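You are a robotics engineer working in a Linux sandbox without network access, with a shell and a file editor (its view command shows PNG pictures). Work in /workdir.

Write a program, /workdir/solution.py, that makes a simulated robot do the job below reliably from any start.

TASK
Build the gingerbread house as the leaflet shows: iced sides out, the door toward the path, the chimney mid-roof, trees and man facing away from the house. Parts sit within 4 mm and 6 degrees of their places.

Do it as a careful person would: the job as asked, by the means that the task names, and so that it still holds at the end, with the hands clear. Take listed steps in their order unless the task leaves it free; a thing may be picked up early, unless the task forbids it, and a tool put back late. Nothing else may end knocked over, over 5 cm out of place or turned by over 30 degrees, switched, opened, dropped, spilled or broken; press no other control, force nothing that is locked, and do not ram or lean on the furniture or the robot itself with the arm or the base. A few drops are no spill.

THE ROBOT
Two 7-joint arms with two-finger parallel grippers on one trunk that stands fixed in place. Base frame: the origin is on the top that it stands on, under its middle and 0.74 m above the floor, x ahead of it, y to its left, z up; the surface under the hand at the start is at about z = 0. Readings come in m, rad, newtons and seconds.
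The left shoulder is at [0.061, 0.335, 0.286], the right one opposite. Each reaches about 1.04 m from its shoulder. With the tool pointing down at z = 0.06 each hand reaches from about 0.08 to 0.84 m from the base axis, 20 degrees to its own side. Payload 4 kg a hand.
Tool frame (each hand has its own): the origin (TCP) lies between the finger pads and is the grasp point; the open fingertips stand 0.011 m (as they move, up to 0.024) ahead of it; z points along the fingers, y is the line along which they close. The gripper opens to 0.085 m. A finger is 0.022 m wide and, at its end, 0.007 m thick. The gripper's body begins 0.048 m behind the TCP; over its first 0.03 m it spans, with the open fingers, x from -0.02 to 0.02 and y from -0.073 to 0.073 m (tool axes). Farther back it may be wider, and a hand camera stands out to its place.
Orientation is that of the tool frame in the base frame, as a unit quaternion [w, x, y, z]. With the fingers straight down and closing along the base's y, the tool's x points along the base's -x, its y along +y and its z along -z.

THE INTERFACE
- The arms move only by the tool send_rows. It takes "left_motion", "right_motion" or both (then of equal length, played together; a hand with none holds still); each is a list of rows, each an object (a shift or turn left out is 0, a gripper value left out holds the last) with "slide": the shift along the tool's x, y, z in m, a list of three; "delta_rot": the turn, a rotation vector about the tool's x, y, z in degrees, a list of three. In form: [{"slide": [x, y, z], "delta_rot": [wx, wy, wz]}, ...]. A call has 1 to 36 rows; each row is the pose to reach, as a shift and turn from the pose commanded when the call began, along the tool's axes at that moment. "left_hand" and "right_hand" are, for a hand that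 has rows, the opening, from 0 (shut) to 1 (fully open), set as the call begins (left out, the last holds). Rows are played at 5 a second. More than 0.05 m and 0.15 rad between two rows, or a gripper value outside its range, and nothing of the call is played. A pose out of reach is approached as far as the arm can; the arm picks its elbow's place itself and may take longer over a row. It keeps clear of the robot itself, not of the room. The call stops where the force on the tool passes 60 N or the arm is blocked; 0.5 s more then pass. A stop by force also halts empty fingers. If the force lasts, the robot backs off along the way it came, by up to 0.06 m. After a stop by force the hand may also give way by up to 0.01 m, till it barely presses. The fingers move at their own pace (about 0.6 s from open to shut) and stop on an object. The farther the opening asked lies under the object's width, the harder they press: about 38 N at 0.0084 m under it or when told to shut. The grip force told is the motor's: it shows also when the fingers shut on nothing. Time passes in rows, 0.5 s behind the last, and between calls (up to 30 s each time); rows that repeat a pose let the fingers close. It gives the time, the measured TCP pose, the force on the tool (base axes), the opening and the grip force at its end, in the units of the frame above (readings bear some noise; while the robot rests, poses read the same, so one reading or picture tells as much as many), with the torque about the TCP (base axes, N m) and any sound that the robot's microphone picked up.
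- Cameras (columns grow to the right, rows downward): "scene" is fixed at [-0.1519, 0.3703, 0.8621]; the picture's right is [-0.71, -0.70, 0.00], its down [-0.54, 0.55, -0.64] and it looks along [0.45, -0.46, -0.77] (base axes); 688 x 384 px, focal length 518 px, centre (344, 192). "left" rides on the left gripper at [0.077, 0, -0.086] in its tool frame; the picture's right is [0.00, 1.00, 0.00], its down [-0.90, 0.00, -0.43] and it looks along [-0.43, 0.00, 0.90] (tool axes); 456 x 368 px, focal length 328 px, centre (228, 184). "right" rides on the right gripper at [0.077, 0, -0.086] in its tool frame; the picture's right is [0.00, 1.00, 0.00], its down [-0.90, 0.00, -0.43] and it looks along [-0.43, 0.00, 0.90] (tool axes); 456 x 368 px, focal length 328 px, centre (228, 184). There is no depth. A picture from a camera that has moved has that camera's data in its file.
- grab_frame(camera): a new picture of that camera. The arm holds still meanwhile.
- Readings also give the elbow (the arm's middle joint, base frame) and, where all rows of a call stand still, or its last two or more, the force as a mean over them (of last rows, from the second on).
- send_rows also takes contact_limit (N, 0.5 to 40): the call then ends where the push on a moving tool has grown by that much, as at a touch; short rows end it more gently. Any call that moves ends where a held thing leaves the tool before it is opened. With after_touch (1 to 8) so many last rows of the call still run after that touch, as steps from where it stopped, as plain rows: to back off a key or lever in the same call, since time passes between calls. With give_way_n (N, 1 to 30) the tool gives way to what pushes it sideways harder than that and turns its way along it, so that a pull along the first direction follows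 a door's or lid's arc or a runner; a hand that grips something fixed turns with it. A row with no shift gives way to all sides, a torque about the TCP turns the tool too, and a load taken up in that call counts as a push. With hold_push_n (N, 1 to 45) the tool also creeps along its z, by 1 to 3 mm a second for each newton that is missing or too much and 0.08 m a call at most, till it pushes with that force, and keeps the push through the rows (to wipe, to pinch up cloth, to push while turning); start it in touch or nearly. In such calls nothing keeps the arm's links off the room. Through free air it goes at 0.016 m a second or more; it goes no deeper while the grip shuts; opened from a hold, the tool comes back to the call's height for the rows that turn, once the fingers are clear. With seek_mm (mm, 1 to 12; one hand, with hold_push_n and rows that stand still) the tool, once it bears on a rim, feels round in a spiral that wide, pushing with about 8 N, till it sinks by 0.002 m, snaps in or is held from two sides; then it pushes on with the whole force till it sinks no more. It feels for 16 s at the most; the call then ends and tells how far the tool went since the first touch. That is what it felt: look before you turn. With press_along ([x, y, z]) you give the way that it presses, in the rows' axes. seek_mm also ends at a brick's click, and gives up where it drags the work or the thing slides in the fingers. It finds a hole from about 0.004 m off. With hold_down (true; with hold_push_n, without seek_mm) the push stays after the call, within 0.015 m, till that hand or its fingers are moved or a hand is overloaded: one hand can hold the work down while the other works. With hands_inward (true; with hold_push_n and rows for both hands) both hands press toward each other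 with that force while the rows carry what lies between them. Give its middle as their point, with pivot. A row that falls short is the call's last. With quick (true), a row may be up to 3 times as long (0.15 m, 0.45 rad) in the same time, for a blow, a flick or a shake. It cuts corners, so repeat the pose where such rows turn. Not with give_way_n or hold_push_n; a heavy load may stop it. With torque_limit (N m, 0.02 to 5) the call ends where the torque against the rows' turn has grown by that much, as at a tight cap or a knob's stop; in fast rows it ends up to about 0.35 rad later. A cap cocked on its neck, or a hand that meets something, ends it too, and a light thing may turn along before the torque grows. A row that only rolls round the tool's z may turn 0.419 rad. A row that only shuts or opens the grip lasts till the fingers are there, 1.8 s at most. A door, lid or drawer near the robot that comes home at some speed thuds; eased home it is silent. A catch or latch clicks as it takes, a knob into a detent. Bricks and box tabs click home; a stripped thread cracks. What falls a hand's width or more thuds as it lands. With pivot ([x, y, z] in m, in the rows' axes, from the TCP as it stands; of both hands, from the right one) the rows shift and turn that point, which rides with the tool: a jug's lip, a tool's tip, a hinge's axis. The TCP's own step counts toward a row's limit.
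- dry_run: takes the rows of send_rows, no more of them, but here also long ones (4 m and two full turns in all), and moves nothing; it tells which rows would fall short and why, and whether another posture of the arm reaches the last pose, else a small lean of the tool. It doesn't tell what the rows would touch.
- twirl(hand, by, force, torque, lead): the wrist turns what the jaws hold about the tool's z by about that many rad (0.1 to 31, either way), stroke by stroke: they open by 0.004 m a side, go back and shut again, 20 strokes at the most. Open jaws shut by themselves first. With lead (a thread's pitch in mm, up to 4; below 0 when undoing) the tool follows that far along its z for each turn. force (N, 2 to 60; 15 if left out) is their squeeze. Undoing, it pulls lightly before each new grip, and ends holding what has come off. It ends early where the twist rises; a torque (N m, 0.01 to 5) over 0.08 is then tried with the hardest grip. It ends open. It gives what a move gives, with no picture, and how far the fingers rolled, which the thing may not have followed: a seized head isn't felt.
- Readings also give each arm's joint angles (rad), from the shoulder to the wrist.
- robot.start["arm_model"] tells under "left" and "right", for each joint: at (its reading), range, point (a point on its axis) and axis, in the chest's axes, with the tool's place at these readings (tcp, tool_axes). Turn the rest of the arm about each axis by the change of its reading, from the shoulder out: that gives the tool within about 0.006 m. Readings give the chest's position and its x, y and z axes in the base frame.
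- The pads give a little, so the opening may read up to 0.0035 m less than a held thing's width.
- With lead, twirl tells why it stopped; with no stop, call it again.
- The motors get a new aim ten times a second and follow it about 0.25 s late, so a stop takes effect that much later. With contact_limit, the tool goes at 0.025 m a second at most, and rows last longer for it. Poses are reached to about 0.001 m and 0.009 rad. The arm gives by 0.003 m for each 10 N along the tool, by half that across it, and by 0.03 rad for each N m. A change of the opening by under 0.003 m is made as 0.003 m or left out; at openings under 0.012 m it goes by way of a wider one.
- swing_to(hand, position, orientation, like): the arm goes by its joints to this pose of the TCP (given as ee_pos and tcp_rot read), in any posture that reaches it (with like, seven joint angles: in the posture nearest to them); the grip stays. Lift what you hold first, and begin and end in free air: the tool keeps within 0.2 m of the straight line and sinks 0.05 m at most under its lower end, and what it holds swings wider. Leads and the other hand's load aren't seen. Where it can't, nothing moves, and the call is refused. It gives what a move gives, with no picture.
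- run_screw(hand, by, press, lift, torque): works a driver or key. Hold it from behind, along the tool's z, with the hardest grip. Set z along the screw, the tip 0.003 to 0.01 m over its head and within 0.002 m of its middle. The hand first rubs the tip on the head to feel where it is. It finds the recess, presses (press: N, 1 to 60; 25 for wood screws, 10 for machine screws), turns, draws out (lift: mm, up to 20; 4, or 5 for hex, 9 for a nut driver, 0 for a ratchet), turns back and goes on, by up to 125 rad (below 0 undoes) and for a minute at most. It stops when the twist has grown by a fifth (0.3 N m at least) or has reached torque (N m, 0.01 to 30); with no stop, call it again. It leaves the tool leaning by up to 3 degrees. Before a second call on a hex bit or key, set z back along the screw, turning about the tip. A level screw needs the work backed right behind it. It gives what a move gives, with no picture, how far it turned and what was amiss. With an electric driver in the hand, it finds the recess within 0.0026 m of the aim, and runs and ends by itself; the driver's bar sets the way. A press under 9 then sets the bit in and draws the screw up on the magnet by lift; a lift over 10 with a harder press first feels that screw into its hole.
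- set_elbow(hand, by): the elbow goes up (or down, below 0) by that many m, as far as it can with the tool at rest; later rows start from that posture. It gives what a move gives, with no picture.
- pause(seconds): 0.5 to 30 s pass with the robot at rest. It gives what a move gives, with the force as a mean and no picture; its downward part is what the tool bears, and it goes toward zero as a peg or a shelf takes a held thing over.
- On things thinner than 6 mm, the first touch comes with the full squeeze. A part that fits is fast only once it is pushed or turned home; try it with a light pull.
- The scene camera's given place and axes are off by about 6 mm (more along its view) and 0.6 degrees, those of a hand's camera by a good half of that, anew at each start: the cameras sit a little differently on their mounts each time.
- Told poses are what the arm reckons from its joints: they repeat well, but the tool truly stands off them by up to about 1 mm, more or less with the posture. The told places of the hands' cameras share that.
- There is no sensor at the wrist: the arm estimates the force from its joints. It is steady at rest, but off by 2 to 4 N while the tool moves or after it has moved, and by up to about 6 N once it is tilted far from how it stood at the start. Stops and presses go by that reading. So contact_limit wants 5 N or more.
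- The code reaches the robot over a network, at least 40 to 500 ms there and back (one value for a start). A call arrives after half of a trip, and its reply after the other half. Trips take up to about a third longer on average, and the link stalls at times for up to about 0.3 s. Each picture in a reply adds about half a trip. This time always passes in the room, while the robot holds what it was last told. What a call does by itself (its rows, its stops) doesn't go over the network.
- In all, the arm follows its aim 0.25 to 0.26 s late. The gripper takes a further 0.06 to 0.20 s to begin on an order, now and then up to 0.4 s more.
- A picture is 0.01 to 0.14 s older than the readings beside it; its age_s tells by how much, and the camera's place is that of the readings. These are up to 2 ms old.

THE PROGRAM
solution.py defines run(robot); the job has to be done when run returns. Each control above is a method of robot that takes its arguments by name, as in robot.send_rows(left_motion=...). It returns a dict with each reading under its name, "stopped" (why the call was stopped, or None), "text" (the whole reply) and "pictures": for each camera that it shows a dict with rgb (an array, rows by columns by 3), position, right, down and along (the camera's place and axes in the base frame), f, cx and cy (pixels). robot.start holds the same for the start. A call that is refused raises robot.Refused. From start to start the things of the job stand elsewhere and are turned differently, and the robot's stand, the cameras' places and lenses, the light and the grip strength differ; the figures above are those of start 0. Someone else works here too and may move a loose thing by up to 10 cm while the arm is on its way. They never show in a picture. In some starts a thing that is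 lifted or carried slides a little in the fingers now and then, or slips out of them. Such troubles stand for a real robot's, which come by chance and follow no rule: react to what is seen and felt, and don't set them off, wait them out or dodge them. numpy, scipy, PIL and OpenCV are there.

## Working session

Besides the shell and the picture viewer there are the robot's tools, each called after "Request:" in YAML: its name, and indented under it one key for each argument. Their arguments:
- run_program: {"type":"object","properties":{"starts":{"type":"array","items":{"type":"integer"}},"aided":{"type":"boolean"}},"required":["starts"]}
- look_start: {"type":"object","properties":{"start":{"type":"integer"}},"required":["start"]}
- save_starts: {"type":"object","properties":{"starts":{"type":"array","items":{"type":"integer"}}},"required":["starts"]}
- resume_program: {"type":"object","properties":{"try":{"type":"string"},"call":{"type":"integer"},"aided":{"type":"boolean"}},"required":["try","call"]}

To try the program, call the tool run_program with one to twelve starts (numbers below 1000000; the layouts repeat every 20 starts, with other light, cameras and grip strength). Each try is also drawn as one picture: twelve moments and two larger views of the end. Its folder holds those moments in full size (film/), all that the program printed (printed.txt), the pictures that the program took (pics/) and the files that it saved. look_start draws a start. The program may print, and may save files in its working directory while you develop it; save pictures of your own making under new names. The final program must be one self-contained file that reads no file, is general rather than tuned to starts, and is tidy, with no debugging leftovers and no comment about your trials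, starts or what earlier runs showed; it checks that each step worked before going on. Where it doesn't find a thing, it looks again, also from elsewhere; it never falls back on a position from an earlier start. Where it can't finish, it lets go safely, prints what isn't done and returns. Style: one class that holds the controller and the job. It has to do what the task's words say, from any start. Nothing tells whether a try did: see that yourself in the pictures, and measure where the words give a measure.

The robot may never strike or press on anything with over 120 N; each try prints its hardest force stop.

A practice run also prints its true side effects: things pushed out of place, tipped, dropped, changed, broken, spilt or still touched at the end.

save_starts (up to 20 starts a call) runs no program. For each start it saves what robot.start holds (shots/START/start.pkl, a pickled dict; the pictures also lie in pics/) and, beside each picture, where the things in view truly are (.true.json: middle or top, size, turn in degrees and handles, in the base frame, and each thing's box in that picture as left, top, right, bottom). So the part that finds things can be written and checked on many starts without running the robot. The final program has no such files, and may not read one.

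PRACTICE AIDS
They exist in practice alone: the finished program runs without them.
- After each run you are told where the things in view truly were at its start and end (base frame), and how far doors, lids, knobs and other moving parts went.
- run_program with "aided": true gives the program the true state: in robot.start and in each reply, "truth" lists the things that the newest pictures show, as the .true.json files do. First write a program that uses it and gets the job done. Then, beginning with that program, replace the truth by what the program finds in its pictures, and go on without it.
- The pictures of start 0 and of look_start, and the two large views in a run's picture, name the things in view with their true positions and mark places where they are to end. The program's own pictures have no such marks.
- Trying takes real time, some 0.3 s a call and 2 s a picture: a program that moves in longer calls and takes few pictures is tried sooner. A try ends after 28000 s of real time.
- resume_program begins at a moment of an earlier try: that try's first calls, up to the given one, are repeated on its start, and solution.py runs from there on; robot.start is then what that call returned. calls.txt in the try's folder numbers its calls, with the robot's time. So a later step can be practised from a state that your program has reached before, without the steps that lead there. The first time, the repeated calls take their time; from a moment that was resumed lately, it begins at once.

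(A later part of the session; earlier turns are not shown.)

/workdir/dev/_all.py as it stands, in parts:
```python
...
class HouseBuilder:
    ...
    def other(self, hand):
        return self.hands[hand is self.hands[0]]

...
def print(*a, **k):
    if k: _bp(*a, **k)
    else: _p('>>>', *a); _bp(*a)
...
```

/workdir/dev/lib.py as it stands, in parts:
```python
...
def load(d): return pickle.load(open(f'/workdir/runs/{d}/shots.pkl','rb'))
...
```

View /workdir/view/a.png

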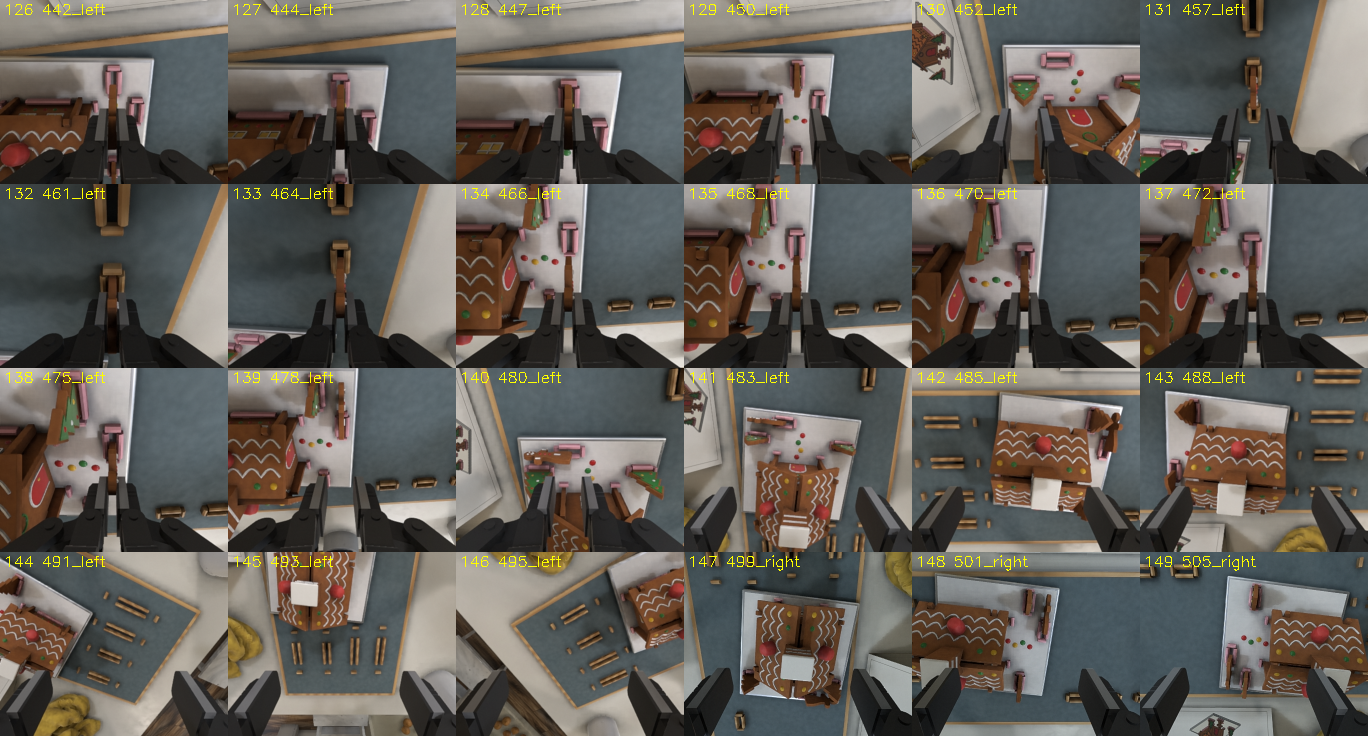

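```bash
cd /workdir; python - <<'E'
import cv2,numpy as np,glob,json
fs=sorted(glob.glob('/workdir/runs/044_start247/pics/*.png'),key=lambda f:int(f.split('/')[-1].split('_')[0]))
ims=[]
for i in range(132,140):
    y0=20 if i==139 else 90
    ims.append(cv2.putText(cv2.resize(cv2.imread(fs[i])[y0:y0+200,188:268],None,fx=2,fy=2,interpolation=cv2.INTER_CUBIC),str(i),(3,14),0,.5,(0,255,255),1))
    j=json.load(open(fs[i][:-3]+'json')); print(i,{k:np.round(v,4).tolist() for k,v in j.items() if k in('position','along')})
top=np.hstack(ims)
b=[cv2.resize(cv2.imread(fs[140])[120:280,40:200],(400,400),interpolation=cv2.INTER_CUBIC),cv2.resize(cv2.imread(fs[141])[60:220,100:260],(400,400),interpolation=cv2.INTER_CUBIC),cv2.resize(cv2.imread(fs[142])[50:210,290:450],(480,400),interpolation=cv2.INTER_CUBIC)]
cv2.imwrite('/workdir/view/a.png',np.vstack([top,np.hstack(b)]))
E
sed -n '/^def note_rim/,/^def fit_held/p' src/d_vision.py; grep -n "PADS =" -B3 -A30 src/d_vision.py | sed -n 1,45p | cut -d- -f2-
```

```text
132 {'position': [0.2461, -0.2818, 0.119], 'along': [-0.0051, 0.6464, -0.7631]}
133 {'position': [0.2461, -0.2822, 0.1579], 'along': [-0.0053, 0.6461, -0.7632]}
134 {'position': [0.4752, -0.0543, 0.2007], 'along': [-0.6382, 0.0747, -0.7663]}
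135 {'position': [0.4814, -0.0544, 0.1961], 'along': [-0.6438, 0.0652, -0.7624]}
136 {'position': [0.4811, -0.054, 0.1626], 'along': [-0.6434, 0.0655, -0.7626]}
137 {'position': [0.4736, -0.0554, 0.1719], 'along': [-0.6369, 0.0748, -0.7672]}
138 {'position': [0.4738, -0.0539, 0.1585], 'along': [-0.634, 0.0695, -0.7702]}
139 {'position': [0.4911, -0.0556, 0.2257], 'along': [-0.6382, 0.0748, -0.7662]}
def note_rim(view, backdrop, kind, hold):
    """How a plate that has just been gripped appears: slips are later measured against this."""
    rim, scale = read_rim(view, backdrop), draw_rim(view, kind, hold[None])[0][0]
    seen = rim.clear & (scale > 0)
    thickness = np.median(np.r_[rim.width[seen] / scale[seen], 5.8]).clip(5.2, 6.5)
    slips = np.mgrid[-3:3:19j, -2:2:9j, -2:2:9j].reshape(3, -1).T
    holds = slipped(slips) @ hold
    scores = rim_scores(view, rim, kind, holds, thickness) - ((slips / (1.5, 1.5, 1)) ** 2).sum(axis=1) / 2
    return SimpleNamespace(hold=holds[scores.argmax()], thickness=thickness, slip=np.zeros(3))


def find_slip(view, backdrop, kind, noted, pressed):
    """How far the plate has slipped since it was noted.

    Most likely it sits as it did. Else it has slid, rather downward than sideways; it tilts only when
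    pressed on something.
    """
    slips = noted.slip * (0, 0, 1) + np.mgrid[-14:14:57j, -8:29:38j, -1:1:3j].reshape(3, -1).T
    if pressed:
        slips = np.r_[slips, noted.slip + np.mgrid[-2:2:9j, -12:1:14j, -9:9:19j].reshape(3, -1).T]
    rests = np.array([noted.slip, (0, 0, 0)])
    x, z, tilt = np.moveaxis(slips - rests[:, None], 2, 0)
    down_x, _, down_z = -view.tool[2, :3]
    sideways, downward = x * down_z - z * down_x, x * down_x + z * down_z
    slid = 4 + np.hypot(x, z) / 15 + np.minimum(3 * sideways ** 2 + 9 * (downward < 0), 4.5)
    pushed = np.where(pressed & (z <= 0), 3 + np.abs(x) + np.abs(z) / 5 + np.abs(tilt) / 3, np.inf)
    costs = np.r_[3 * x ** 2 + 2 * z ** 2 + 5 * tilt ** 2, slid + 5 * tilt ** 2, pushed[:1]]
    scores = rim_scores(view, read_rim(view, backdrop), kind, slipped(slips) @ noted.hold, noted.thickness)
    case, best = np.unravel_index((scores - costs).argmax(), costs.shape)
    return rests[case] if case < 2 else slips[best]


def likely_holds(view, backdrop, kind, grasp):
    """The likeliest poses in the tool frame of a part that may have slid or turned far between the pads."""
    slips = (product((-6, 0, 6), (0, 6), range(-24, 25, 8), range(-48, 49, 6)) if grasp.hold == "knob" else
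             product(range(-12, 13, 4), range(-4, 17, 4), range(-40, 41, 5) if grasp.hold == "edge" else [0], [0]))
    holds = np.array([shift(x, 0, z) @ PADS @ turn(y=tilt) @ turn(z=roll) @ inv(grasp.pose @ PADS)
                      for x, z, tilt, roll in slips])
    gains = agreement([view], [backdrop], [score_planes(view, backdrop)], shape_of(kind), view.tool @ holds, 600)[0]
    return holds[np.argsort(-gains)[:7]]


def fit_held(view, backdrop, kind, holds, spread, squeeze):

# ---------------------------------------------------------------- measuring a part in the hand

263:PADS = shift(z=12)


def slipped(slips):
    """For rows of x, z and tilt: how a plate has moved between the pads, in the tool frame."""
    poses = np.tile(np.eye(4), (len(slips), 1, 1))
    poses[:, :3, :3] = Rotation.from_rotvec(slips[:, 2:] * (0, 1, 0), degrees=True).as_matrix()
    poses[:, [0, 2], 3] = slips[:, :2]
    return PADS @ poses @ inv(PADS)


def read_rim(view, backdrop):
    """A plate in the fingers is seen edge on. For each row of the picture along that line: how much it
    looks like gingerbread, how much like a corner, and how wide the rim is where that shows clearly."""
    ends = project(view, moved(inv(view.pose) @ view.tool, [(0, 0, -10), (40, 0, 60)]))
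    rows = np.arange(len(view.rgb))
    line = np.c_[np.polyval(np.polyfit(ends[:, 1], ends[:, 0], 1), rows), rows]
    brown = np.where(view.rgb[..., 0] < 0.17, 0, score_planes(view, backdrop)[BROWN])
    sideways = np.arange(-80, 81)[:, None] * (0.25, 0)
    band = cv2.remap(view.rgb, np.float32(line[:, None] + sideways), None, cv2.INTER_CUBIC)
    warming = gaussian_filter(band @ (1, 1, -2), (1.5, 3), order=(0, 1))
    left, right = warming[:, :70], -warming[:, 90:]
    grey = np.sqrt(band[:, 60:101].mean(axis=(1, 2)).clip(0) + 0.02)
    sharp = np.abs(gaussian_filter(grey, 1, order=1)) - np.abs(gaussian_filter(grey, 4, order=1))
    peaks = np.flatnonzero((sharp[1:-1] > sharp[2:]) & (sharp[1:-1] >= sharp[:-2])) + 1
    low, peak, high = sharp[peaks - 1], sharp[peaks], sharp[peaks + 1]
    places = peaks + (high - low) / (2 * (2 * peak - low - high))
    strengths = 3.5 * np.tanh((peak / (1.5 * np.median(np.abs(sharp)) + 1e-6) - 1.5) / 3.5)
    return SimpleNamespace(brown=lookup(cv2.blur(brown, (5, 1)), line),
                           corner=(strengths - (rows[:-1, None] + 0.5 - places) ** 2 / 4).max(axis=1, initial=-0.7),
                           width=(right.argmax(axis=1) + 90 - left.argmax(axis=1)) / 4,
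```

View /workdir/view/a.png

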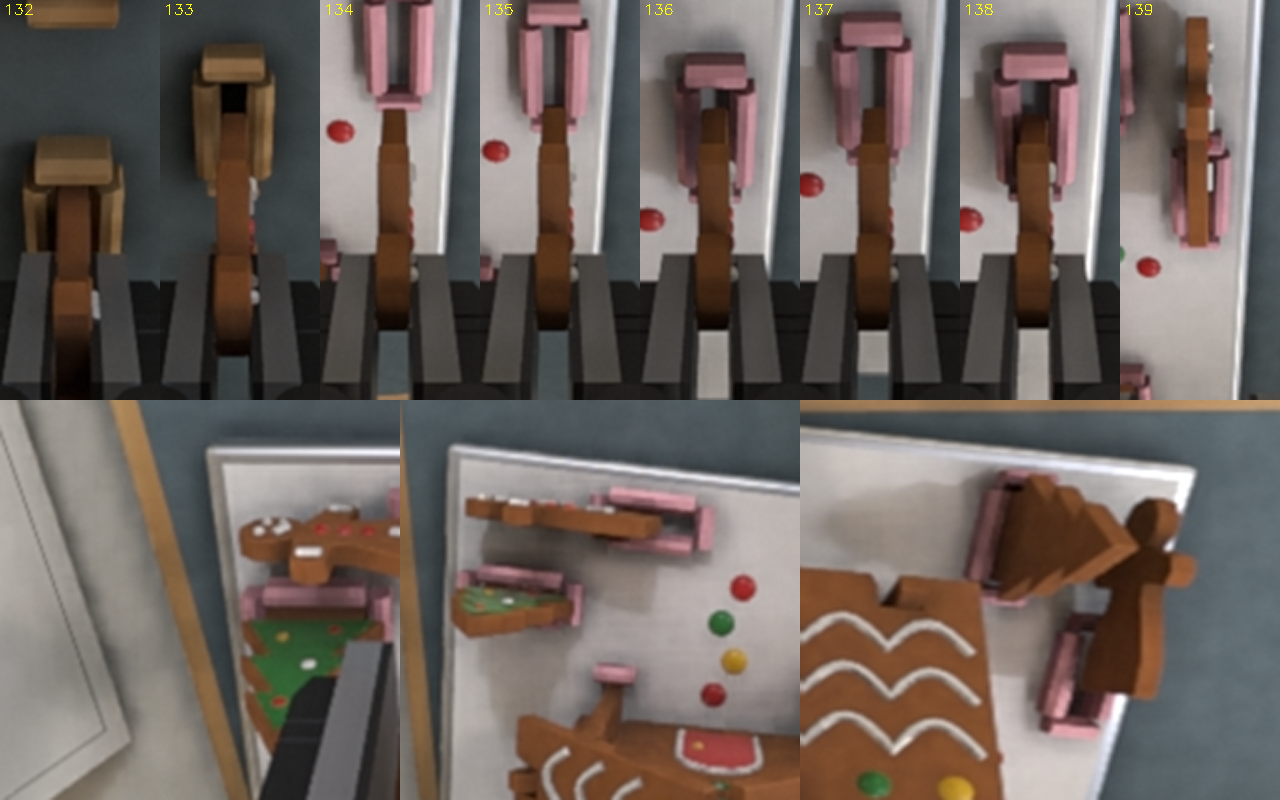

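```bash
cd /workdir; sed -n '/width=(right.argmax/,/^def note_rim/p' src/d_vision.py; cat runs/044_start247/pics/470_left.json | head -c 500; echo; cat > dev/raw.py <<'E'
from dev.rp import *
class Raw:
    """pictures of a clean run"""
    def __init__(s,name):
        s.fs=sorted([f for f in glob.glob(f'/workdir/runs/{name}/pics/*.png')],key=lambda f:int(f.split('/')[-1].split('_')[0]))
        start=pickle.load(open('/workdir/shots/0/start.pkl','rb')); s.pic=None
        s.b=HouseBuilder(SimpleNamespace(start=start,grab_frame=lambda camera:{'pictures':{camera:s.pic}}))
        for h in s.b.hands: h.pose=h.park
    def look(s,i,opening=85):
        f=s.fs[i]; s.pic=json.load(open(f[:-3]+'json')); s.pic['rgb']=np.array(Image.open(f).convert('RGB'))
        h=s.b.hands['right' in f]; h.opening=opening; o=s.b.other(h); o.pose=o.park
        return s.b.look(h)
E
./py -c "
from dev.raw import *
R=Raw('044_start247'); print([f.split('/')[-1] for f in R.fs[:14]])"
```

```text
                           width=(right.argmax(axis=1) + 90 - left.argmax(axis=1)) / 4,
                           clear=np.minimum(left.max(axis=1), right.max(axis=1)) > 0.004)


def draw_rim(view, kind, holds):
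    """For each pose of a plate in the tool frame and each row: its rim's pixels per mm, and where it has a corner."""
    outline = shape_of(kind).faces[0][0] * (1, 0, 1)
    sides = np.roll(outline, -1, axis=0) - outline
    sides /= norm(sides, axis=1, keepdims=True)
    seen = inv(view.pose) @ view.tool @ holds
    points = outline @ seen[:, :3, :3].transpose(0, 2, 1) + seen[:, None, :3, 3]
    ends, scales = np.float32(project(view, points)[..., 1:]), np.float32(view.focal / points[..., 2:])
    rows = np.arange(len(view.rgb), dtype=np.float32)
    scale, side = np.zeros((len(holds), len(rows)), np.float32), np.full((len(holds), len(rows)), -1)
    for i in range(len(outline)):
        share = (rows - ends[:, i - 1]) / (ends[:, i] - ends[:, i - 1] + 1e-6)
        this = (scales[:, i - 1] + share * (scales[:, i] - scales[:, i - 1])) * (np.abs(share - 0.5) <= 0.5)
        side[this > scale] = i - 1
        scale = np.maximum(scale, this)
    corner = ((sides @ sides.T)[side[:, 1:], side[:, :-1]] < 0.92) | (np.abs(np.diff(scale)) > 0.03 * scale[:, 1:])
    corner[:, 1:] &= ~corner[:, :-1]
    return scale, corner


def rim_scores(view, rim, kind, holds, thickness):
    scale, corner = draw_rim(view, kind, holds)
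    as_wide = np.exp(-0.5 * (rim.width - thickness * scale) ** 2) - 0.2
    return corner @ rim.corner + ((scale > 0) * (0.15 * rim.brown + 0.12 * as_wide * rim.clear)).sum(axis=1)


def note_rim(view, backdrop, kind, hold):
{"position": [0.4811, -0.054, 0.1626], "right": [-0.1051, -0.9944, 0.0033], "down": [-0.7583, 0.0822, 0.6468], "along": [-0.6434, 0.0655, -0.7626], "f": 327.9, "cx": 228.0, "cy": 184.0, "age_s": 0.019}
['000_scene.png', '000_left.png', '000_right.png', '005_left.png', '008_left.png', '010_left.png', '015_left.png', '018_left.png', '020_left.png', '023_left.png', '028_right.png', '030_right.png', '035_right.png', '038_right.png']
```

```bash
cd /workdir && ls && cmp solution.py dev/solution_v043.py && echo same && wc -l src/*.py solution.py && cat dev/meas.py && ls runs 2>/dev/null | tail -5; ls -d */ | head -50
```

```text
__pycache__
build.sh
dev
e1.py
e10.py
e11.py
e12.py
e13.py
e14.py
e15.py
e16.py
e17.py
e18.py
e2.py
e3.py
e4.py
e5.py
e6.py
e7.py
e8.py
e9.py
lg
pics
py
runs
shots
solution.py
src
src_bak_037
start0
t1.py
t2.py
t3.py
t4.py
view
same
    90 src/a_geometry.py
   201 src/b_shapes.py
    90 src/c_render.py
   372 src/d_vision.py
   149 src/e_arms.py
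   871 src/f_job.py
  1780 solution.py
  3553 total
import sys,numpy as np
# cake(x y yaw) then: wall wall door window roof roof chimney tree man tree, each x y z yaw
G={'w':[(38,30,54,90),(-38,30,54,-90)],'d':[(0,-10,72,0)],'g':[(0,70,72,180)],'r':[(35.4,30,107,90),(-35.4,30,107,-90)],'c':[(0,30,138,0),(0,30,138,180)],'t':[(72,-52,55,0),(-72,-52,55,0)],'m':[(30,-82,52,0)]}
for line in sys.stdin:
    n,*v=line.split(); v=np.array(v,float); cx,cy,a=v[:3]; c,s=np.cos(np.radians(a)),np.sin(np.radians(a)); worst=[0,0]
    for k,(x,y,z,w) in zip('wwdgrrctmt',v[3:].reshape(-1,4)):
        p=np.array([c*(x-cx)+s*(y-cy),-s*(x-cx)+c*(y-cy),z])
        e=min((np.linalg.norm(p-g[:3])+abs((w-a-g[3]+180)%360-180),np.linalg.norm(p-g[:3]),abs((w-a-g[3]+180)%360-180)) for g in map(np.array,G[k]))
        worst=np.maximum(worst,e[1:])
    print(n,'worst %.1f mm %.0f deg'%tuple(worst))
044_start246
044_start247
044_start248
044_start249
fake
__pycache__/
dev/
pics/
runs/
shots/
src/
src_bak_037/
start0/
view/
```

```bash
cd /workdir && ls runs/044_start240 runs/044_start247 | head -40; cat runs/044_start247/printed.txt; ls runs | tail -30
```

```text
runs/044_start240:
calls.txt
film
film.png
pics
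printed.txt
solution.py

runs/044_start247:
calls.txt
film
film.png
pics
printed.txt
solution.py
Looking again: the roof slipped out of the right hand.
Looking again: the right hand got no hold on the roof.
Looking again: the roof slipped out of the right hand.
Looking again: the man is not in its place.
Not in place: man.
041_start141
041_start143
041_start145
041_start146
041_start149
041_start150
041_start153
041_start156
042_start141
043_start230
043_start231
043_start232
043_start233
043_start234
043_start235
043_start236
043_start237
043_start238
043_start239
044_start240
044_start241
044_start242
044_start243
044_start244
044_start245
044_start246
044_start247
044_start248
044_start249
fake
```

```bash
cd /workdir && cat src/d_vision.py
```

```text
# ---------------------------------------------------------------- fitting shapes to pictures

# For each colour: log(red / green) and log(green / blue) against white, and their spread.
TINTS = np.array([(.44, .44, .12), (0, 0, .08), (.95, .07, .22), (-.5, .5, .25), (.2, .9, .2),
                  (.3, -.05, .11), (.19, .3, .08), (-.14, -.05, .06)], np.float32)


def white_of(rgb):
    pixels = rgb.reshape(-1, 3)
    darkest = pixels.min(axis=1)
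    return np.median(pixels[darkest >= np.percentile(darkest, 90)], axis=0)


def colour_shares(balanced):
    """How much each pixel looks like each colour: one plane for each."""
    red, green, blue = np.log(cv2.GaussianBlur(balanced, (0, 0), 0.7) + 0.04).transpose(2, 0, 1)
    u, v, spread = TINTS.T[..., None, None]
    shares = (1 + ((red - green - u) ** 2 + (green - blue - v) ** 2) / spread ** 2) ** -3
    shares /= shares.sum(axis=0)
    dark = ((-1.0 - red) / 0.3).clip(0, 1) * shares[WHITE]
    shares[WHITE] -= dark
    return np.concatenate([shares, [dark, 0 * dark]])


def lookup(plane, pixels, *first):
    """What the plane holds at these pixels, or at its border for those outside."""
    columns = np.rint(pixels[..., 0]).astype(int).clip(0, plane.shape[-1] - 1)
    rows = np.rint(pixels[..., 1]).astype(int).clip(0, plane.shape[-2] - 1)
    return plane[(*first, rows, columns)]


def in_picture(view, pixels, margin=0):
    return (np.abs(pixels - view.centre) < view.centre - margin).all(axis=-1)


def match_edges(view, backdrop, shape, pose, reach):
    """Looks up to reach pixels to both sides of the shape's visible edges for the picture's edges."""
    drawing = draw(copied(backdrop), view, shape, pose)
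    seen = inv(view.pose) @ pose
    points = moved(seen, shape.edge_points)
    pixels = project(view, points)
    facing = np.einsum("nkj,nj->nk", shape.edge_normals @ seen[:3, :3].T, points) < 0
    bend = (shape.edge_normals[:, 0] * shape.edge_normals[:, 1]).sum(axis=1)
    crease = facing.all(axis=1) & (bend < 0.7)
    outline = (facing[:, 0] != facing[:, 1]) | (facing.all(axis=1) & (bend > 0.9999))
    way = project(view, points + shape.edge_ways @ seen[:3, :3].T) - pixels
    across = way[:, ::-1] * (1, -1) / (norm(way, axis=1, keepdims=True) + 1e-9)
    gap = across * np.where(crease, 2.5, 1.5)[:, None]
    before, after = lookup(drawing.value, pixels - gap), lookup(drawing.value, pixels + gap)
    farthest = lookup(cv2.erode(drawing.near, np.ones((3, 3))), pixels)
    hand = lookup(cv2.dilate(np.uint8(drawing.value == BLACK), np.ones((5, 5))), pixels)
    use = ((outline | (crease & (before == after))) & (farthest * (points[:, 2] - 1.5) < 1) & (hand == 0)
           & (points[:, 2] > 20) & in_picture(view, pixels, 4))
    if not use.any():
        return None
    pixels, across, before, after = pixels[use], across[use], before[use, None], after[use, None]
    steps = np.arange(-reach - 2, reach + 3)
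    line = (pixels[:, None] + across[:, None] * steps[:, None]).astype(np.float32)
    rgb = cv2.remap(view.rgb, line, None, cv2.INTER_LINEAR, borderMode=cv2.BORDER_REPLICATE)
    contrast = norm(rgb[:, 2:] - rgb[:, :-2], axis=2)
    own = lookup(view.shares, line, before)
    lead = own - lookup(view.shares, line, after)
    change = ((lead[:, :-4] + lead[:, 1:-3] - lead[:, 3:-1] - lead[:, 4:]) / 2).clip(0, 1)
    shading = 0.3 * np.minimum(own[:, :-4], own[:, 4:]) * (np.abs(steps[2:-2]) < 4)
    best = (np.maximum(change, shading) * contrast[:, 1:-1] / (1 + (steps[2:-2] / reach) ** 2)).argmax(axis=1)
    rows = np.arange(len(best))
    low, peak, high = (contrast[rows, best + i] for i in range(3))
    fraction = ((high - low) / (2 * np.maximum(2 * peak - low - high, 1e-4))).clip(-1, 1)
    good = np.where(change[rows, best] > 0.4, 1, 0.4 * (shading[rows, best] > 0.12)) * (peak > 0.04)
    return SimpleNamespace(points=shape.edge_points[use], across=across, alike=(before == after)[:, 0], good=good,
                           found=pixels + across * (best - reach + fraction)[:, None],
                           weight=np.minimum(norm(way[use], axis=1) * shape.edge_lengths[use], 4) / 4)


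def edge_misses(view, match, pose):
    """By how many pixels the edges miss, and how that changes with the pose, the camera's pose and the thickness."""
    seen = inv(view.pose) @ pose
    points = moved(seen, match.points)
    misses = ((match.found - project(view, points)) * match.across).sum(axis=1)
    slope = np.c_[match.across, -(match.across * points[:, :2]).sum(axis=1) / points[:, 2]] * view.focal / points[:, 2:]
    own = slope @ seen[:3, :3]
    return misses, np.c_[own, np.radians(np.cross(match.points, own)), -slope, -np.radians(np.cross(points, slope)),
                         own[:, 1] * match.points[:, 1]]


def fit(views, backdrops, shape, pose, spread, reaches=(8, 5, 3, 2), mount=(0,) * 6, mount_spread=(1e-4,) * 6,
        squeeze=(0.0, 1e-4)):
    """Moves the shape till its edges lie on the pictures' edges.

    spread is how far the six numbers of the pose may be off. mount is a guess at the six numbers by which the
    camera is off on its mount. squeeze is the shape's change of size along its y, and its spread. In the result,
    support is the share of the outline that the pictures bear out, and length how much of it they show.
    """
    start, squash, cameras = pose, squeeze[0], [view.pose for view in views]
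    views = [altered(view, pose=view.pose @ nudge(mount)) for view in views]
    stiffness = np.r_[spread, mount_spread, squeeze[1]] ** -2.0
    support = length = 0.0
    for reach in reaches:
        pairs = [(view, match_edges(view, backdrop, shape, pose * (1, 1 + squash, 1, 1), reach))
                 for view, backdrop in zip(views, backdrops)]
        pairs = [pair for pair in pairs if pair[1]]
        if not pairs:
            break
        good, alike, weight = (np.concatenate([vars(match)[name] for _, match in pairs])
                               for name in ("good", "alike", "weight"))
        for tolerance in (reach, reach / 2, reach / 3):
            misses, slopes = map(np.concatenate, zip(*(edge_misses(view, match, pose * (1, 1 + squash, 1, 1))
                                                       for view, match in pairs)))
            trusted = slopes.T * good * weight / (1 + (misses / tolerance) ** 2) ** 2 / max(tolerance, 1.5) ** 2
            strayed = np.r_[offset(start, pose), mount, squash - squeeze[0]]
            step = np.linalg.solve(trusted @ slopes + np.diag(stiffness), trusted @ misses - stiffness * strayed)
            pose, mount, squash = pose @ nudge(step[:6]), mount + step[6:12], squash + step[12]
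            for view, camera in zip(views, cameras):
                view.pose = camera @ nudge(mount)
        length = weight[~alike].sum()
        borne = good * weight * (np.abs(misses) < 1.5)
        support = borne[~alike].sum() / (length + 1)
        support += 0.5 * (borne[alike].sum() - 0.2 * weight[alike].sum()) / (weight.sum() + 1)
    return SimpleNamespace(pose=pose, mount=nudge(mount), squash=squash, support=support, length=length)


# ---------------------------------------------------------------- finding things anywhere

# What a spot of a thing's colour (row) scores on a pixel of each colour (column).
SCORES = np.array([[1, -1, -.3, -.3, -.3, -1, -.2, -1, -.1], [-.3, .5, -.3, -.3, 0, -.5, .3, -1, 0],
                   [-1.5, -1, 3, -1, -1, 0, -1, -1, 0], [-1, -1, -1, 1.5, -.5, -1, -.3, -.7, 0],
                   [-1.5, -.5, -1, -1, 3, -1, 1, -1, 0], [-1, -1, 0, -1, -1, 5, -1, -1, 0],
                   [0, -1, -1, -1, 0, -1, 1, -1, 0], [0, -1, 0, 0, 0, -1, -.5, 1, 0]], np.float32)
LYING = [turn(x=90), turn(x=-90)]
RESTING = {"roof": [turn(x=-90), turn(x=-90), turn(x=68), turn(x=110)], "cake": [turn()], "board": [turn()],
           "chimney": [turn()] + SIDES}
BOARDS = ("cake", "board")


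def score_planes(view, backdrop=None):
    """For each colour of a thing, what it scores where.

    A part's colours give nothing where the backdrop explains them, and little beyond the table, where there is wood.
    """
    planes = np.tensordot(SCORES, view.shares[:UNKNOWN], 1)
    if backdrop:
        baked = [BROWN, RED, GREEN, YELLOW]
        explained = cv2.dilate(np.uint8(np.isin(backdrop.value, baked)), np.ones((3, 3)))
        planes[baked] = np.minimum(planes[baked], np.where(explained, 0, np.where(backdrop.value == UNKNOWN, 0.3, 3)))
    return planes


def agreement(views, backdrops, planes, shape, poses, count=2000):
    """For each pose: how many mm^2 of the shape the pictures' colours speak for, and how many they show."""
    spots, areas = [], []
    for colour in np.unique(shape.skin_colours):
        those = np.flatnonzero(shape.skin_colours == colour)
        wanted = min(int(count * (0.1 + len(those) / len(shape.skin))), len(those))
        some = those[np.int_((np.arange(wanted) + np.arange(wanted) * 0.618 % 1) * len(those) / wanted)]
        spots.append(some)
        areas.append(shape.skin_areas[some] * len(those) / len(some))
    spots, areas = np.concatenate(spots), np.concatenate(areas)
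    skin, normals, colours = shape.skin[spots], shape.skin_normals[spots], shape.skin_colours[spots]
    gain, shown = np.zeros(len(poses)), np.zeros(len(poses))
    for view, backdrop, plane in zip(views, backdrops, planes):
        seen = inv(view.pose) @ poses
        points = skin @ seen[:, :3, :3].transpose(0, 2, 1) + seen[:, None, :3, 3]
        eye = -np.einsum("nij,ni->nj", seen[:, :3, :3], seen[:, :3, 3])
        facing = ((eye @ normals.T - (skin * normals).sum(axis=1)) / norm(eye - shape.middle, axis=1)[:, None]).clip(0)
        pixels = project(view, points)
        clear = in_picture(view, pixels) & (lookup(backdrop.near, pixels) * (points[..., 2] - 3) < 1)
        weight = areas * facing * clear * (points[..., 2] > 20)
        gain += (weight * lookup(plane, pixels, colours)).sum(axis=1)
        shown += weight.sum(axis=1)
    return gain, shown


def likely_spots(views, backdrops, planes, grid, colour):
    """The points of the grid that have that colour, unexplained, in the pictures that show them."""
    votes = np.zeros(len(grid))
    for view, backdrop, plane in zip(views, backdrops, planes):
        points = moved(inv(view.pose), grid)
        pixels = project(view, points)
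        shown = in_picture(view, pixels) & (lookup(backdrop.near, pixels) * points[:, 2] < 1) & (points[:, 2] > 20)
        fresh = lookup(cv2.blur(np.float32(plane[colour] > 0.4), (7, 7)), pixels) > 0.25
        empty = lookup(cv2.dilate(plane[colour], np.ones((7, 7))), pixels) < -0.5
        votes += shown * (fresh - 2.0 * empty)
    return grid[votes >= min(2, len(views))]


def seek(views, backdrops, planes, kind, colour, spots, ground, rng):
    """Rough poses of that kind of thing with that colour at the spots, the best first.

    Many random poses are rated and the best of them bettered step by step. ground gives the height under points.
    """
    if not len(spots):
        return []
    shape, count, level = shape_of(kind), 4000, kind in BOARDS
    feet = shape.corners[np.unique((shape.corners @ rng.normal(size=(3, 200))).argmax(axis=0))]

    def rated(rotations, middles, resting, samples):
        poses = np.tile(np.eye(4), (len(middles), 1, 1))
        poses[:, :3, :3], poses[:, :3, 3] = rotations, middles - rotations @ shape.middle
        under = feet @ rotations.transpose(0, 2, 1) + poses[:, None, :3, 3]
        sunk = (ground(under) - under[..., 2]).max(axis=1)
        poses[:, 2, 3] += np.where(resting, sunk, np.maximum(sunk - 2, 0))
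        return poses, agreement(views, backdrops, planes, shape, poses, samples)[0]

    usual = np.array(RESTING.get(kind, [turn(), turn()] + LYING))[:, :3, :3]
    rotations = (Rotation.from_rotvec(np.outer(rng.uniform(0, 2 * np.pi, count), (0, 0, 1))).as_matrix()
                 @ usual[rng.integers(len(usual), size=count)])
    resting = level | (rng.random(count) < 0.7)
    rotations = np.where(resting[:, None, None], rotations, Rotation.from_quat(rng.normal(size=(count, 4))).as_matrix())
    arms = shape.middle - rng.choice(shape.skin[shape.skin_colours == colour], count)
    poses, gains = rated(rotations, rng.choice(spots, count) + np.einsum("nij,nj->ni", rotations, arms), resting, 130)
    swing = 70 / max(norm(feet - shape.middle, axis=1).max(), 45)
    for size, kept, samples in np.geomspace((14, 150, 130), (1.2, 12, 450), 14):
        kept, brood = int(kept), 800 // int(kept)
        parents = np.repeat(poses[np.argsort(-gains)[:kept]], brood, axis=0)
        steps = rng.normal(size=(len(parents), 6)) * size * rng.uniform(0.3, 1, (len(parents), 1))
        steps[level | (rng.random(len(steps)) < 0.5), 2:5] = steps[::brood] = 0
        turned = Rotation.from_rotvec(swing * steps[:, 3:], degrees=True).as_matrix() @ parents[:, :3, :3]
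        middles = parents[:, :3, :3] @ shape.middle + parents[:, :3, 3] + steps[:, :3]
        children, marks = rated(turned, middles, level, samples)
        best = marks.reshape(kept, brood).argmax(axis=1) + np.arange(kept) * brood
        poses, gains = children[best], marks[best]
    distinct = []
    for pose in poses[np.argsort(-gains)]:
        if all(norm(offset(pose, other)) > 12 for other in distinct):
            distinct.append(pose)
    return distinct[:4]


def look_alikes(kind, pose):
    """The pose and those in which the thing fills much the same room."""
    middle = shape_of(kind).middle * (0, 0, 1)
    turns = [turn(), turn(z=180)]
    if kind in ("wall", "roof", "man"):
        turns += [turn(x=180), turn(y=180)]
    if kind == "chimney":
        turns = [side @ spin for side, spin in product(SIDES, (turn(), turn(z=90)))]
    if kind == "cake":
        turns += [turn(z=90), turn(z=-90)]
    return [pose @ shift(*middle) @ change @ shift(*-middle) for change in turns]


def rated_fit(views, backdrops, planes, kind, guess, spread, reaches=(8, 5, 3, 2)):
    """A fit, with the share of its colours that the pictures bear out and its merit among rival fits."""
    found = fit(views, backdrops, shape_of(kind), guess, spread, reaches)
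    gain, shown = (x[0] for x in agreement(views, backdrops, planes, shape_of(kind), found.pose[None]))
    found.kind, found.share, found.merit = kind, gain / (shown + 1), gain * found.support ** 2 if gain > 0 else gain
    found.sure = found.support > 0.55 and found.share > (0.1 if found.support > 0.8 else 0.2) and found.length > 12
    return found


def best_fit(views, backdrops, planes, kind, guesses):
    """Fits the thing from each guess and then as its look-alikes, and keeps what the pictures bear out best."""
    spread = (10, 10, 1, 0.1, 0.1, 5) if kind in BOARDS else (6, 6, 6, 8, 8, 8)
    for reaches in ((12, 8, 5, 3), (5, 3, 2)):
        best = max((rated_fit(views, backdrops, planes, kind, guess, spread, reaches) for guess in guesses),
                   key=lambda found: found.merit)
        guesses = look_alikes(kind, best.pose)
    return best


# ---------------------------------------------------------------- measuring a part in the hand

PADS = shift(z=12)


def slipped(slips):
    """For rows of x, z and tilt: how a plate has moved between the pads, in the tool frame."""
    poses = np.tile(np.eye(4), (len(slips), 1, 1))
    poses[:, :3, :3] = Rotation.from_rotvec(slips[:, 2:] * (0, 1, 0), degrees=True).as_matrix()
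    poses[:, [0, 2], 3] = slips[:, :2]
    return PADS @ poses @ inv(PADS)


def read_rim(view, backdrop):
    """A plate in the fingers is seen edge on. For each row of the picture along that line: how much it
    looks like gingerbread, how much like a corner, and how wide the rim is where that shows clearly."""
    ends = project(view, moved(inv(view.pose) @ view.tool, [(0, 0, -10), (40, 0, 60)]))
    rows = np.arange(len(view.rgb))
    line = np.c_[np.polyval(np.polyfit(ends[:, 1], ends[:, 0], 1), rows), rows]
    brown = np.where(view.rgb[..., 0] < 0.17, 0, score_planes(view, backdrop)[BROWN])
    sideways = np.arange(-80, 81)[:, None] * (0.25, 0)
    band = cv2.remap(view.rgb, np.float32(line[:, None] + sideways), None, cv2.INTER_CUBIC)
    warming = gaussian_filter(band @ (1, 1, -2), (1.5, 3), order=(0, 1))
    left, right = warming[:, :70], -warming[:, 90:]
    grey = np.sqrt(band[:, 60:101].mean(axis=(1, 2)).clip(0) + 0.02)
    sharp = np.abs(gaussian_filter(grey, 1, order=1)) - np.abs(gaussian_filter(grey, 4, order=1))
    peaks = np.flatnonzero((sharp[1:-1] > sharp[2:]) & (sharp[1:-1] >= sharp[:-2])) + 1
    low, peak, high = sharp[peaks - 1], sharp[peaks], sharp[peaks + 1]
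    places = peaks + (high - low) / (2 * (2 * peak - low - high))
    strengths = 3.5 * np.tanh((peak / (1.5 * np.median(np.abs(sharp)) + 1e-6) - 1.5) / 3.5)
    return SimpleNamespace(brown=lookup(cv2.blur(brown, (5, 1)), line),
                           corner=(strengths - (rows[:-1, None] + 0.5 - places) ** 2 / 4).max(axis=1, initial=-0.7),
                           width=(right.argmax(axis=1) + 90 - left.argmax(axis=1)) / 4,
                           clear=np.minimum(left.max(axis=1), right.max(axis=1)) > 0.004)


def draw_rim(view, kind, holds):
    """For each pose of a plate in the tool frame and each row: its rim's pixels per mm, and where it has a corner."""
    outline = shape_of(kind).faces[0][0] * (1, 0, 1)
    sides = np.roll(outline, -1, axis=0) - outline
    sides /= norm(sides, axis=1, keepdims=True)
    seen = inv(view.pose) @ view.tool @ holds
    points = outline @ seen[:, :3, :3].transpose(0, 2, 1) + seen[:, None, :3, 3]
    ends, scales = np.float32(project(view, points)[..., 1:]), np.float32(view.focal / points[..., 2:])
    rows = np.arange(len(view.rgb), dtype=np.float32)
    scale, side = np.zeros((len(holds), len(rows)), np.float32), np.full((len(holds), len(rows)), -1)
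    for i in range(len(outline)):
        share = (rows - ends[:, i - 1]) / (ends[:, i] - ends[:, i - 1] + 1e-6)
        this = (scales[:, i - 1] + share * (scales[:, i] - scales[:, i - 1])) * (np.abs(share - 0.5) <= 0.5)
        side[this > scale] = i - 1
        scale = np.maximum(scale, this)
    corner = ((sides @ sides.T)[side[:, 1:], side[:, :-1]] < 0.92) | (np.abs(np.diff(scale)) > 0.03 * scale[:, 1:])
    corner[:, 1:] &= ~corner[:, :-1]
    return scale, corner


def rim_scores(view, rim, kind, holds, thickness):
    scale, corner = draw_rim(view, kind, holds)
    as_wide = np.exp(-0.5 * (rim.width - thickness * scale) ** 2) - 0.2
    return corner @ rim.corner + ((scale > 0) * (0.15 * rim.brown + 0.12 * as_wide * rim.clear)).sum(axis=1)


def note_rim(view, backdrop, kind, hold):
    """How a plate that has just been gripped appears: slips are later measured against this."""
    rim, scale = read_rim(view, backdrop), draw_rim(view, kind, hold[None])[0][0]
    seen = rim.clear & (scale > 0)
    thickness = np.median(np.r_[rim.width[seen] / scale[seen], 5.8]).clip(5.2, 6.5)
    slips = np.mgrid[-3:3:19j, -2:2:9j, -2:2:9j].reshape(3, -1).T
    holds = slipped(slips) @ hold
    scores = rim_scores(view, rim, kind, holds, thickness) - ((slips / (1.5, 1.5, 1)) ** 2).sum(axis=1) / 2
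    return SimpleNamespace(hold=holds[scores.argmax()], thickness=thickness, slip=np.zeros(3))


def find_slip(view, backdrop, kind, noted, pressed):
    """How far the plate has slipped since it was noted.

    Most likely it sits as it did. Else it has slid, rather downward than sideways; it tilts only when
    pressed on something.
    """
    slips = noted.slip * (0, 0, 1) + np.mgrid[-14:14:57j, -8:29:38j, -1:1:3j].reshape(3, -1).T
    if pressed:
        slips = np.r_[slips, noted.slip + np.mgrid[-2:2:9j, -12:1:14j, -9:9:19j].reshape(3, -1).T]
    rests = np.array([noted.slip, (0, 0, 0)])
    x, z, tilt = np.moveaxis(slips - rests[:, None], 2, 0)
    down_x, _, down_z = -view.tool[2, :3]
    sideways, downward = x * down_z - z * down_x, x * down_x + z * down_z
    slid = 4 + np.hypot(x, z) / 15 + np.minimum(3 * sideways ** 2 + 9 * (downward < 0), 4.5)
    pushed = np.where(pressed & (z <= 0), 3 + np.abs(x) + np.abs(z) / 5 + np.abs(tilt) / 3, np.inf)
    costs = np.r_[3 * x ** 2 + 2 * z ** 2 + 5 * tilt ** 2, slid + 5 * tilt ** 2, pushed[:1]]
    scores = rim_scores(view, read_rim(view, backdrop), kind, slipped(slips) @ noted.hold, noted.thickness)
    case, best = np.unravel_index((scores - costs).argmax(), costs.shape)
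    return rests[case] if case < 2 else slips[best]


def likely_holds(view, backdrop, kind, grasp):
    """The likeliest poses in the tool frame of a part that may have slid or turned far between the pads."""
    slips = (product((-6, 0, 6), (0, 6), range(-24, 25, 8), range(-48, 49, 6)) if grasp.hold == "knob" else
             product(range(-12, 13, 4), range(-4, 17, 4), range(-40, 41, 5) if grasp.hold == "edge" else [0], [0]))
    holds = np.array([shift(x, 0, z) @ PADS @ turn(y=tilt) @ turn(z=roll) @ inv(grasp.pose @ PADS)
                      for x, z, tilt, roll in slips])
    gains = agreement([view], [backdrop], [score_planes(view, backdrop)], shape_of(kind), view.tool @ holds, 600)[0]
    return holds[np.argsort(-gains)[:7]]


def fit_held(view, backdrop, kind, holds, spread, squeeze):
    """The best fit from these poses in the tool frame. spread counts at the pads, which squash the part."""
    fits = []
    for hold in holds:
        at_pads = make_shape(placed(inv(PADS) @ hold, shape_of(kind).faces))
        fits.append(fit([view], [backdrop], at_pads, view.tool @ PADS, spread, squeeze=squeeze))
        fits[-1].pose = fits[-1].pose @ inv(PADS) @ hold
    return max(fits, key=lambda found: found.support)
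```

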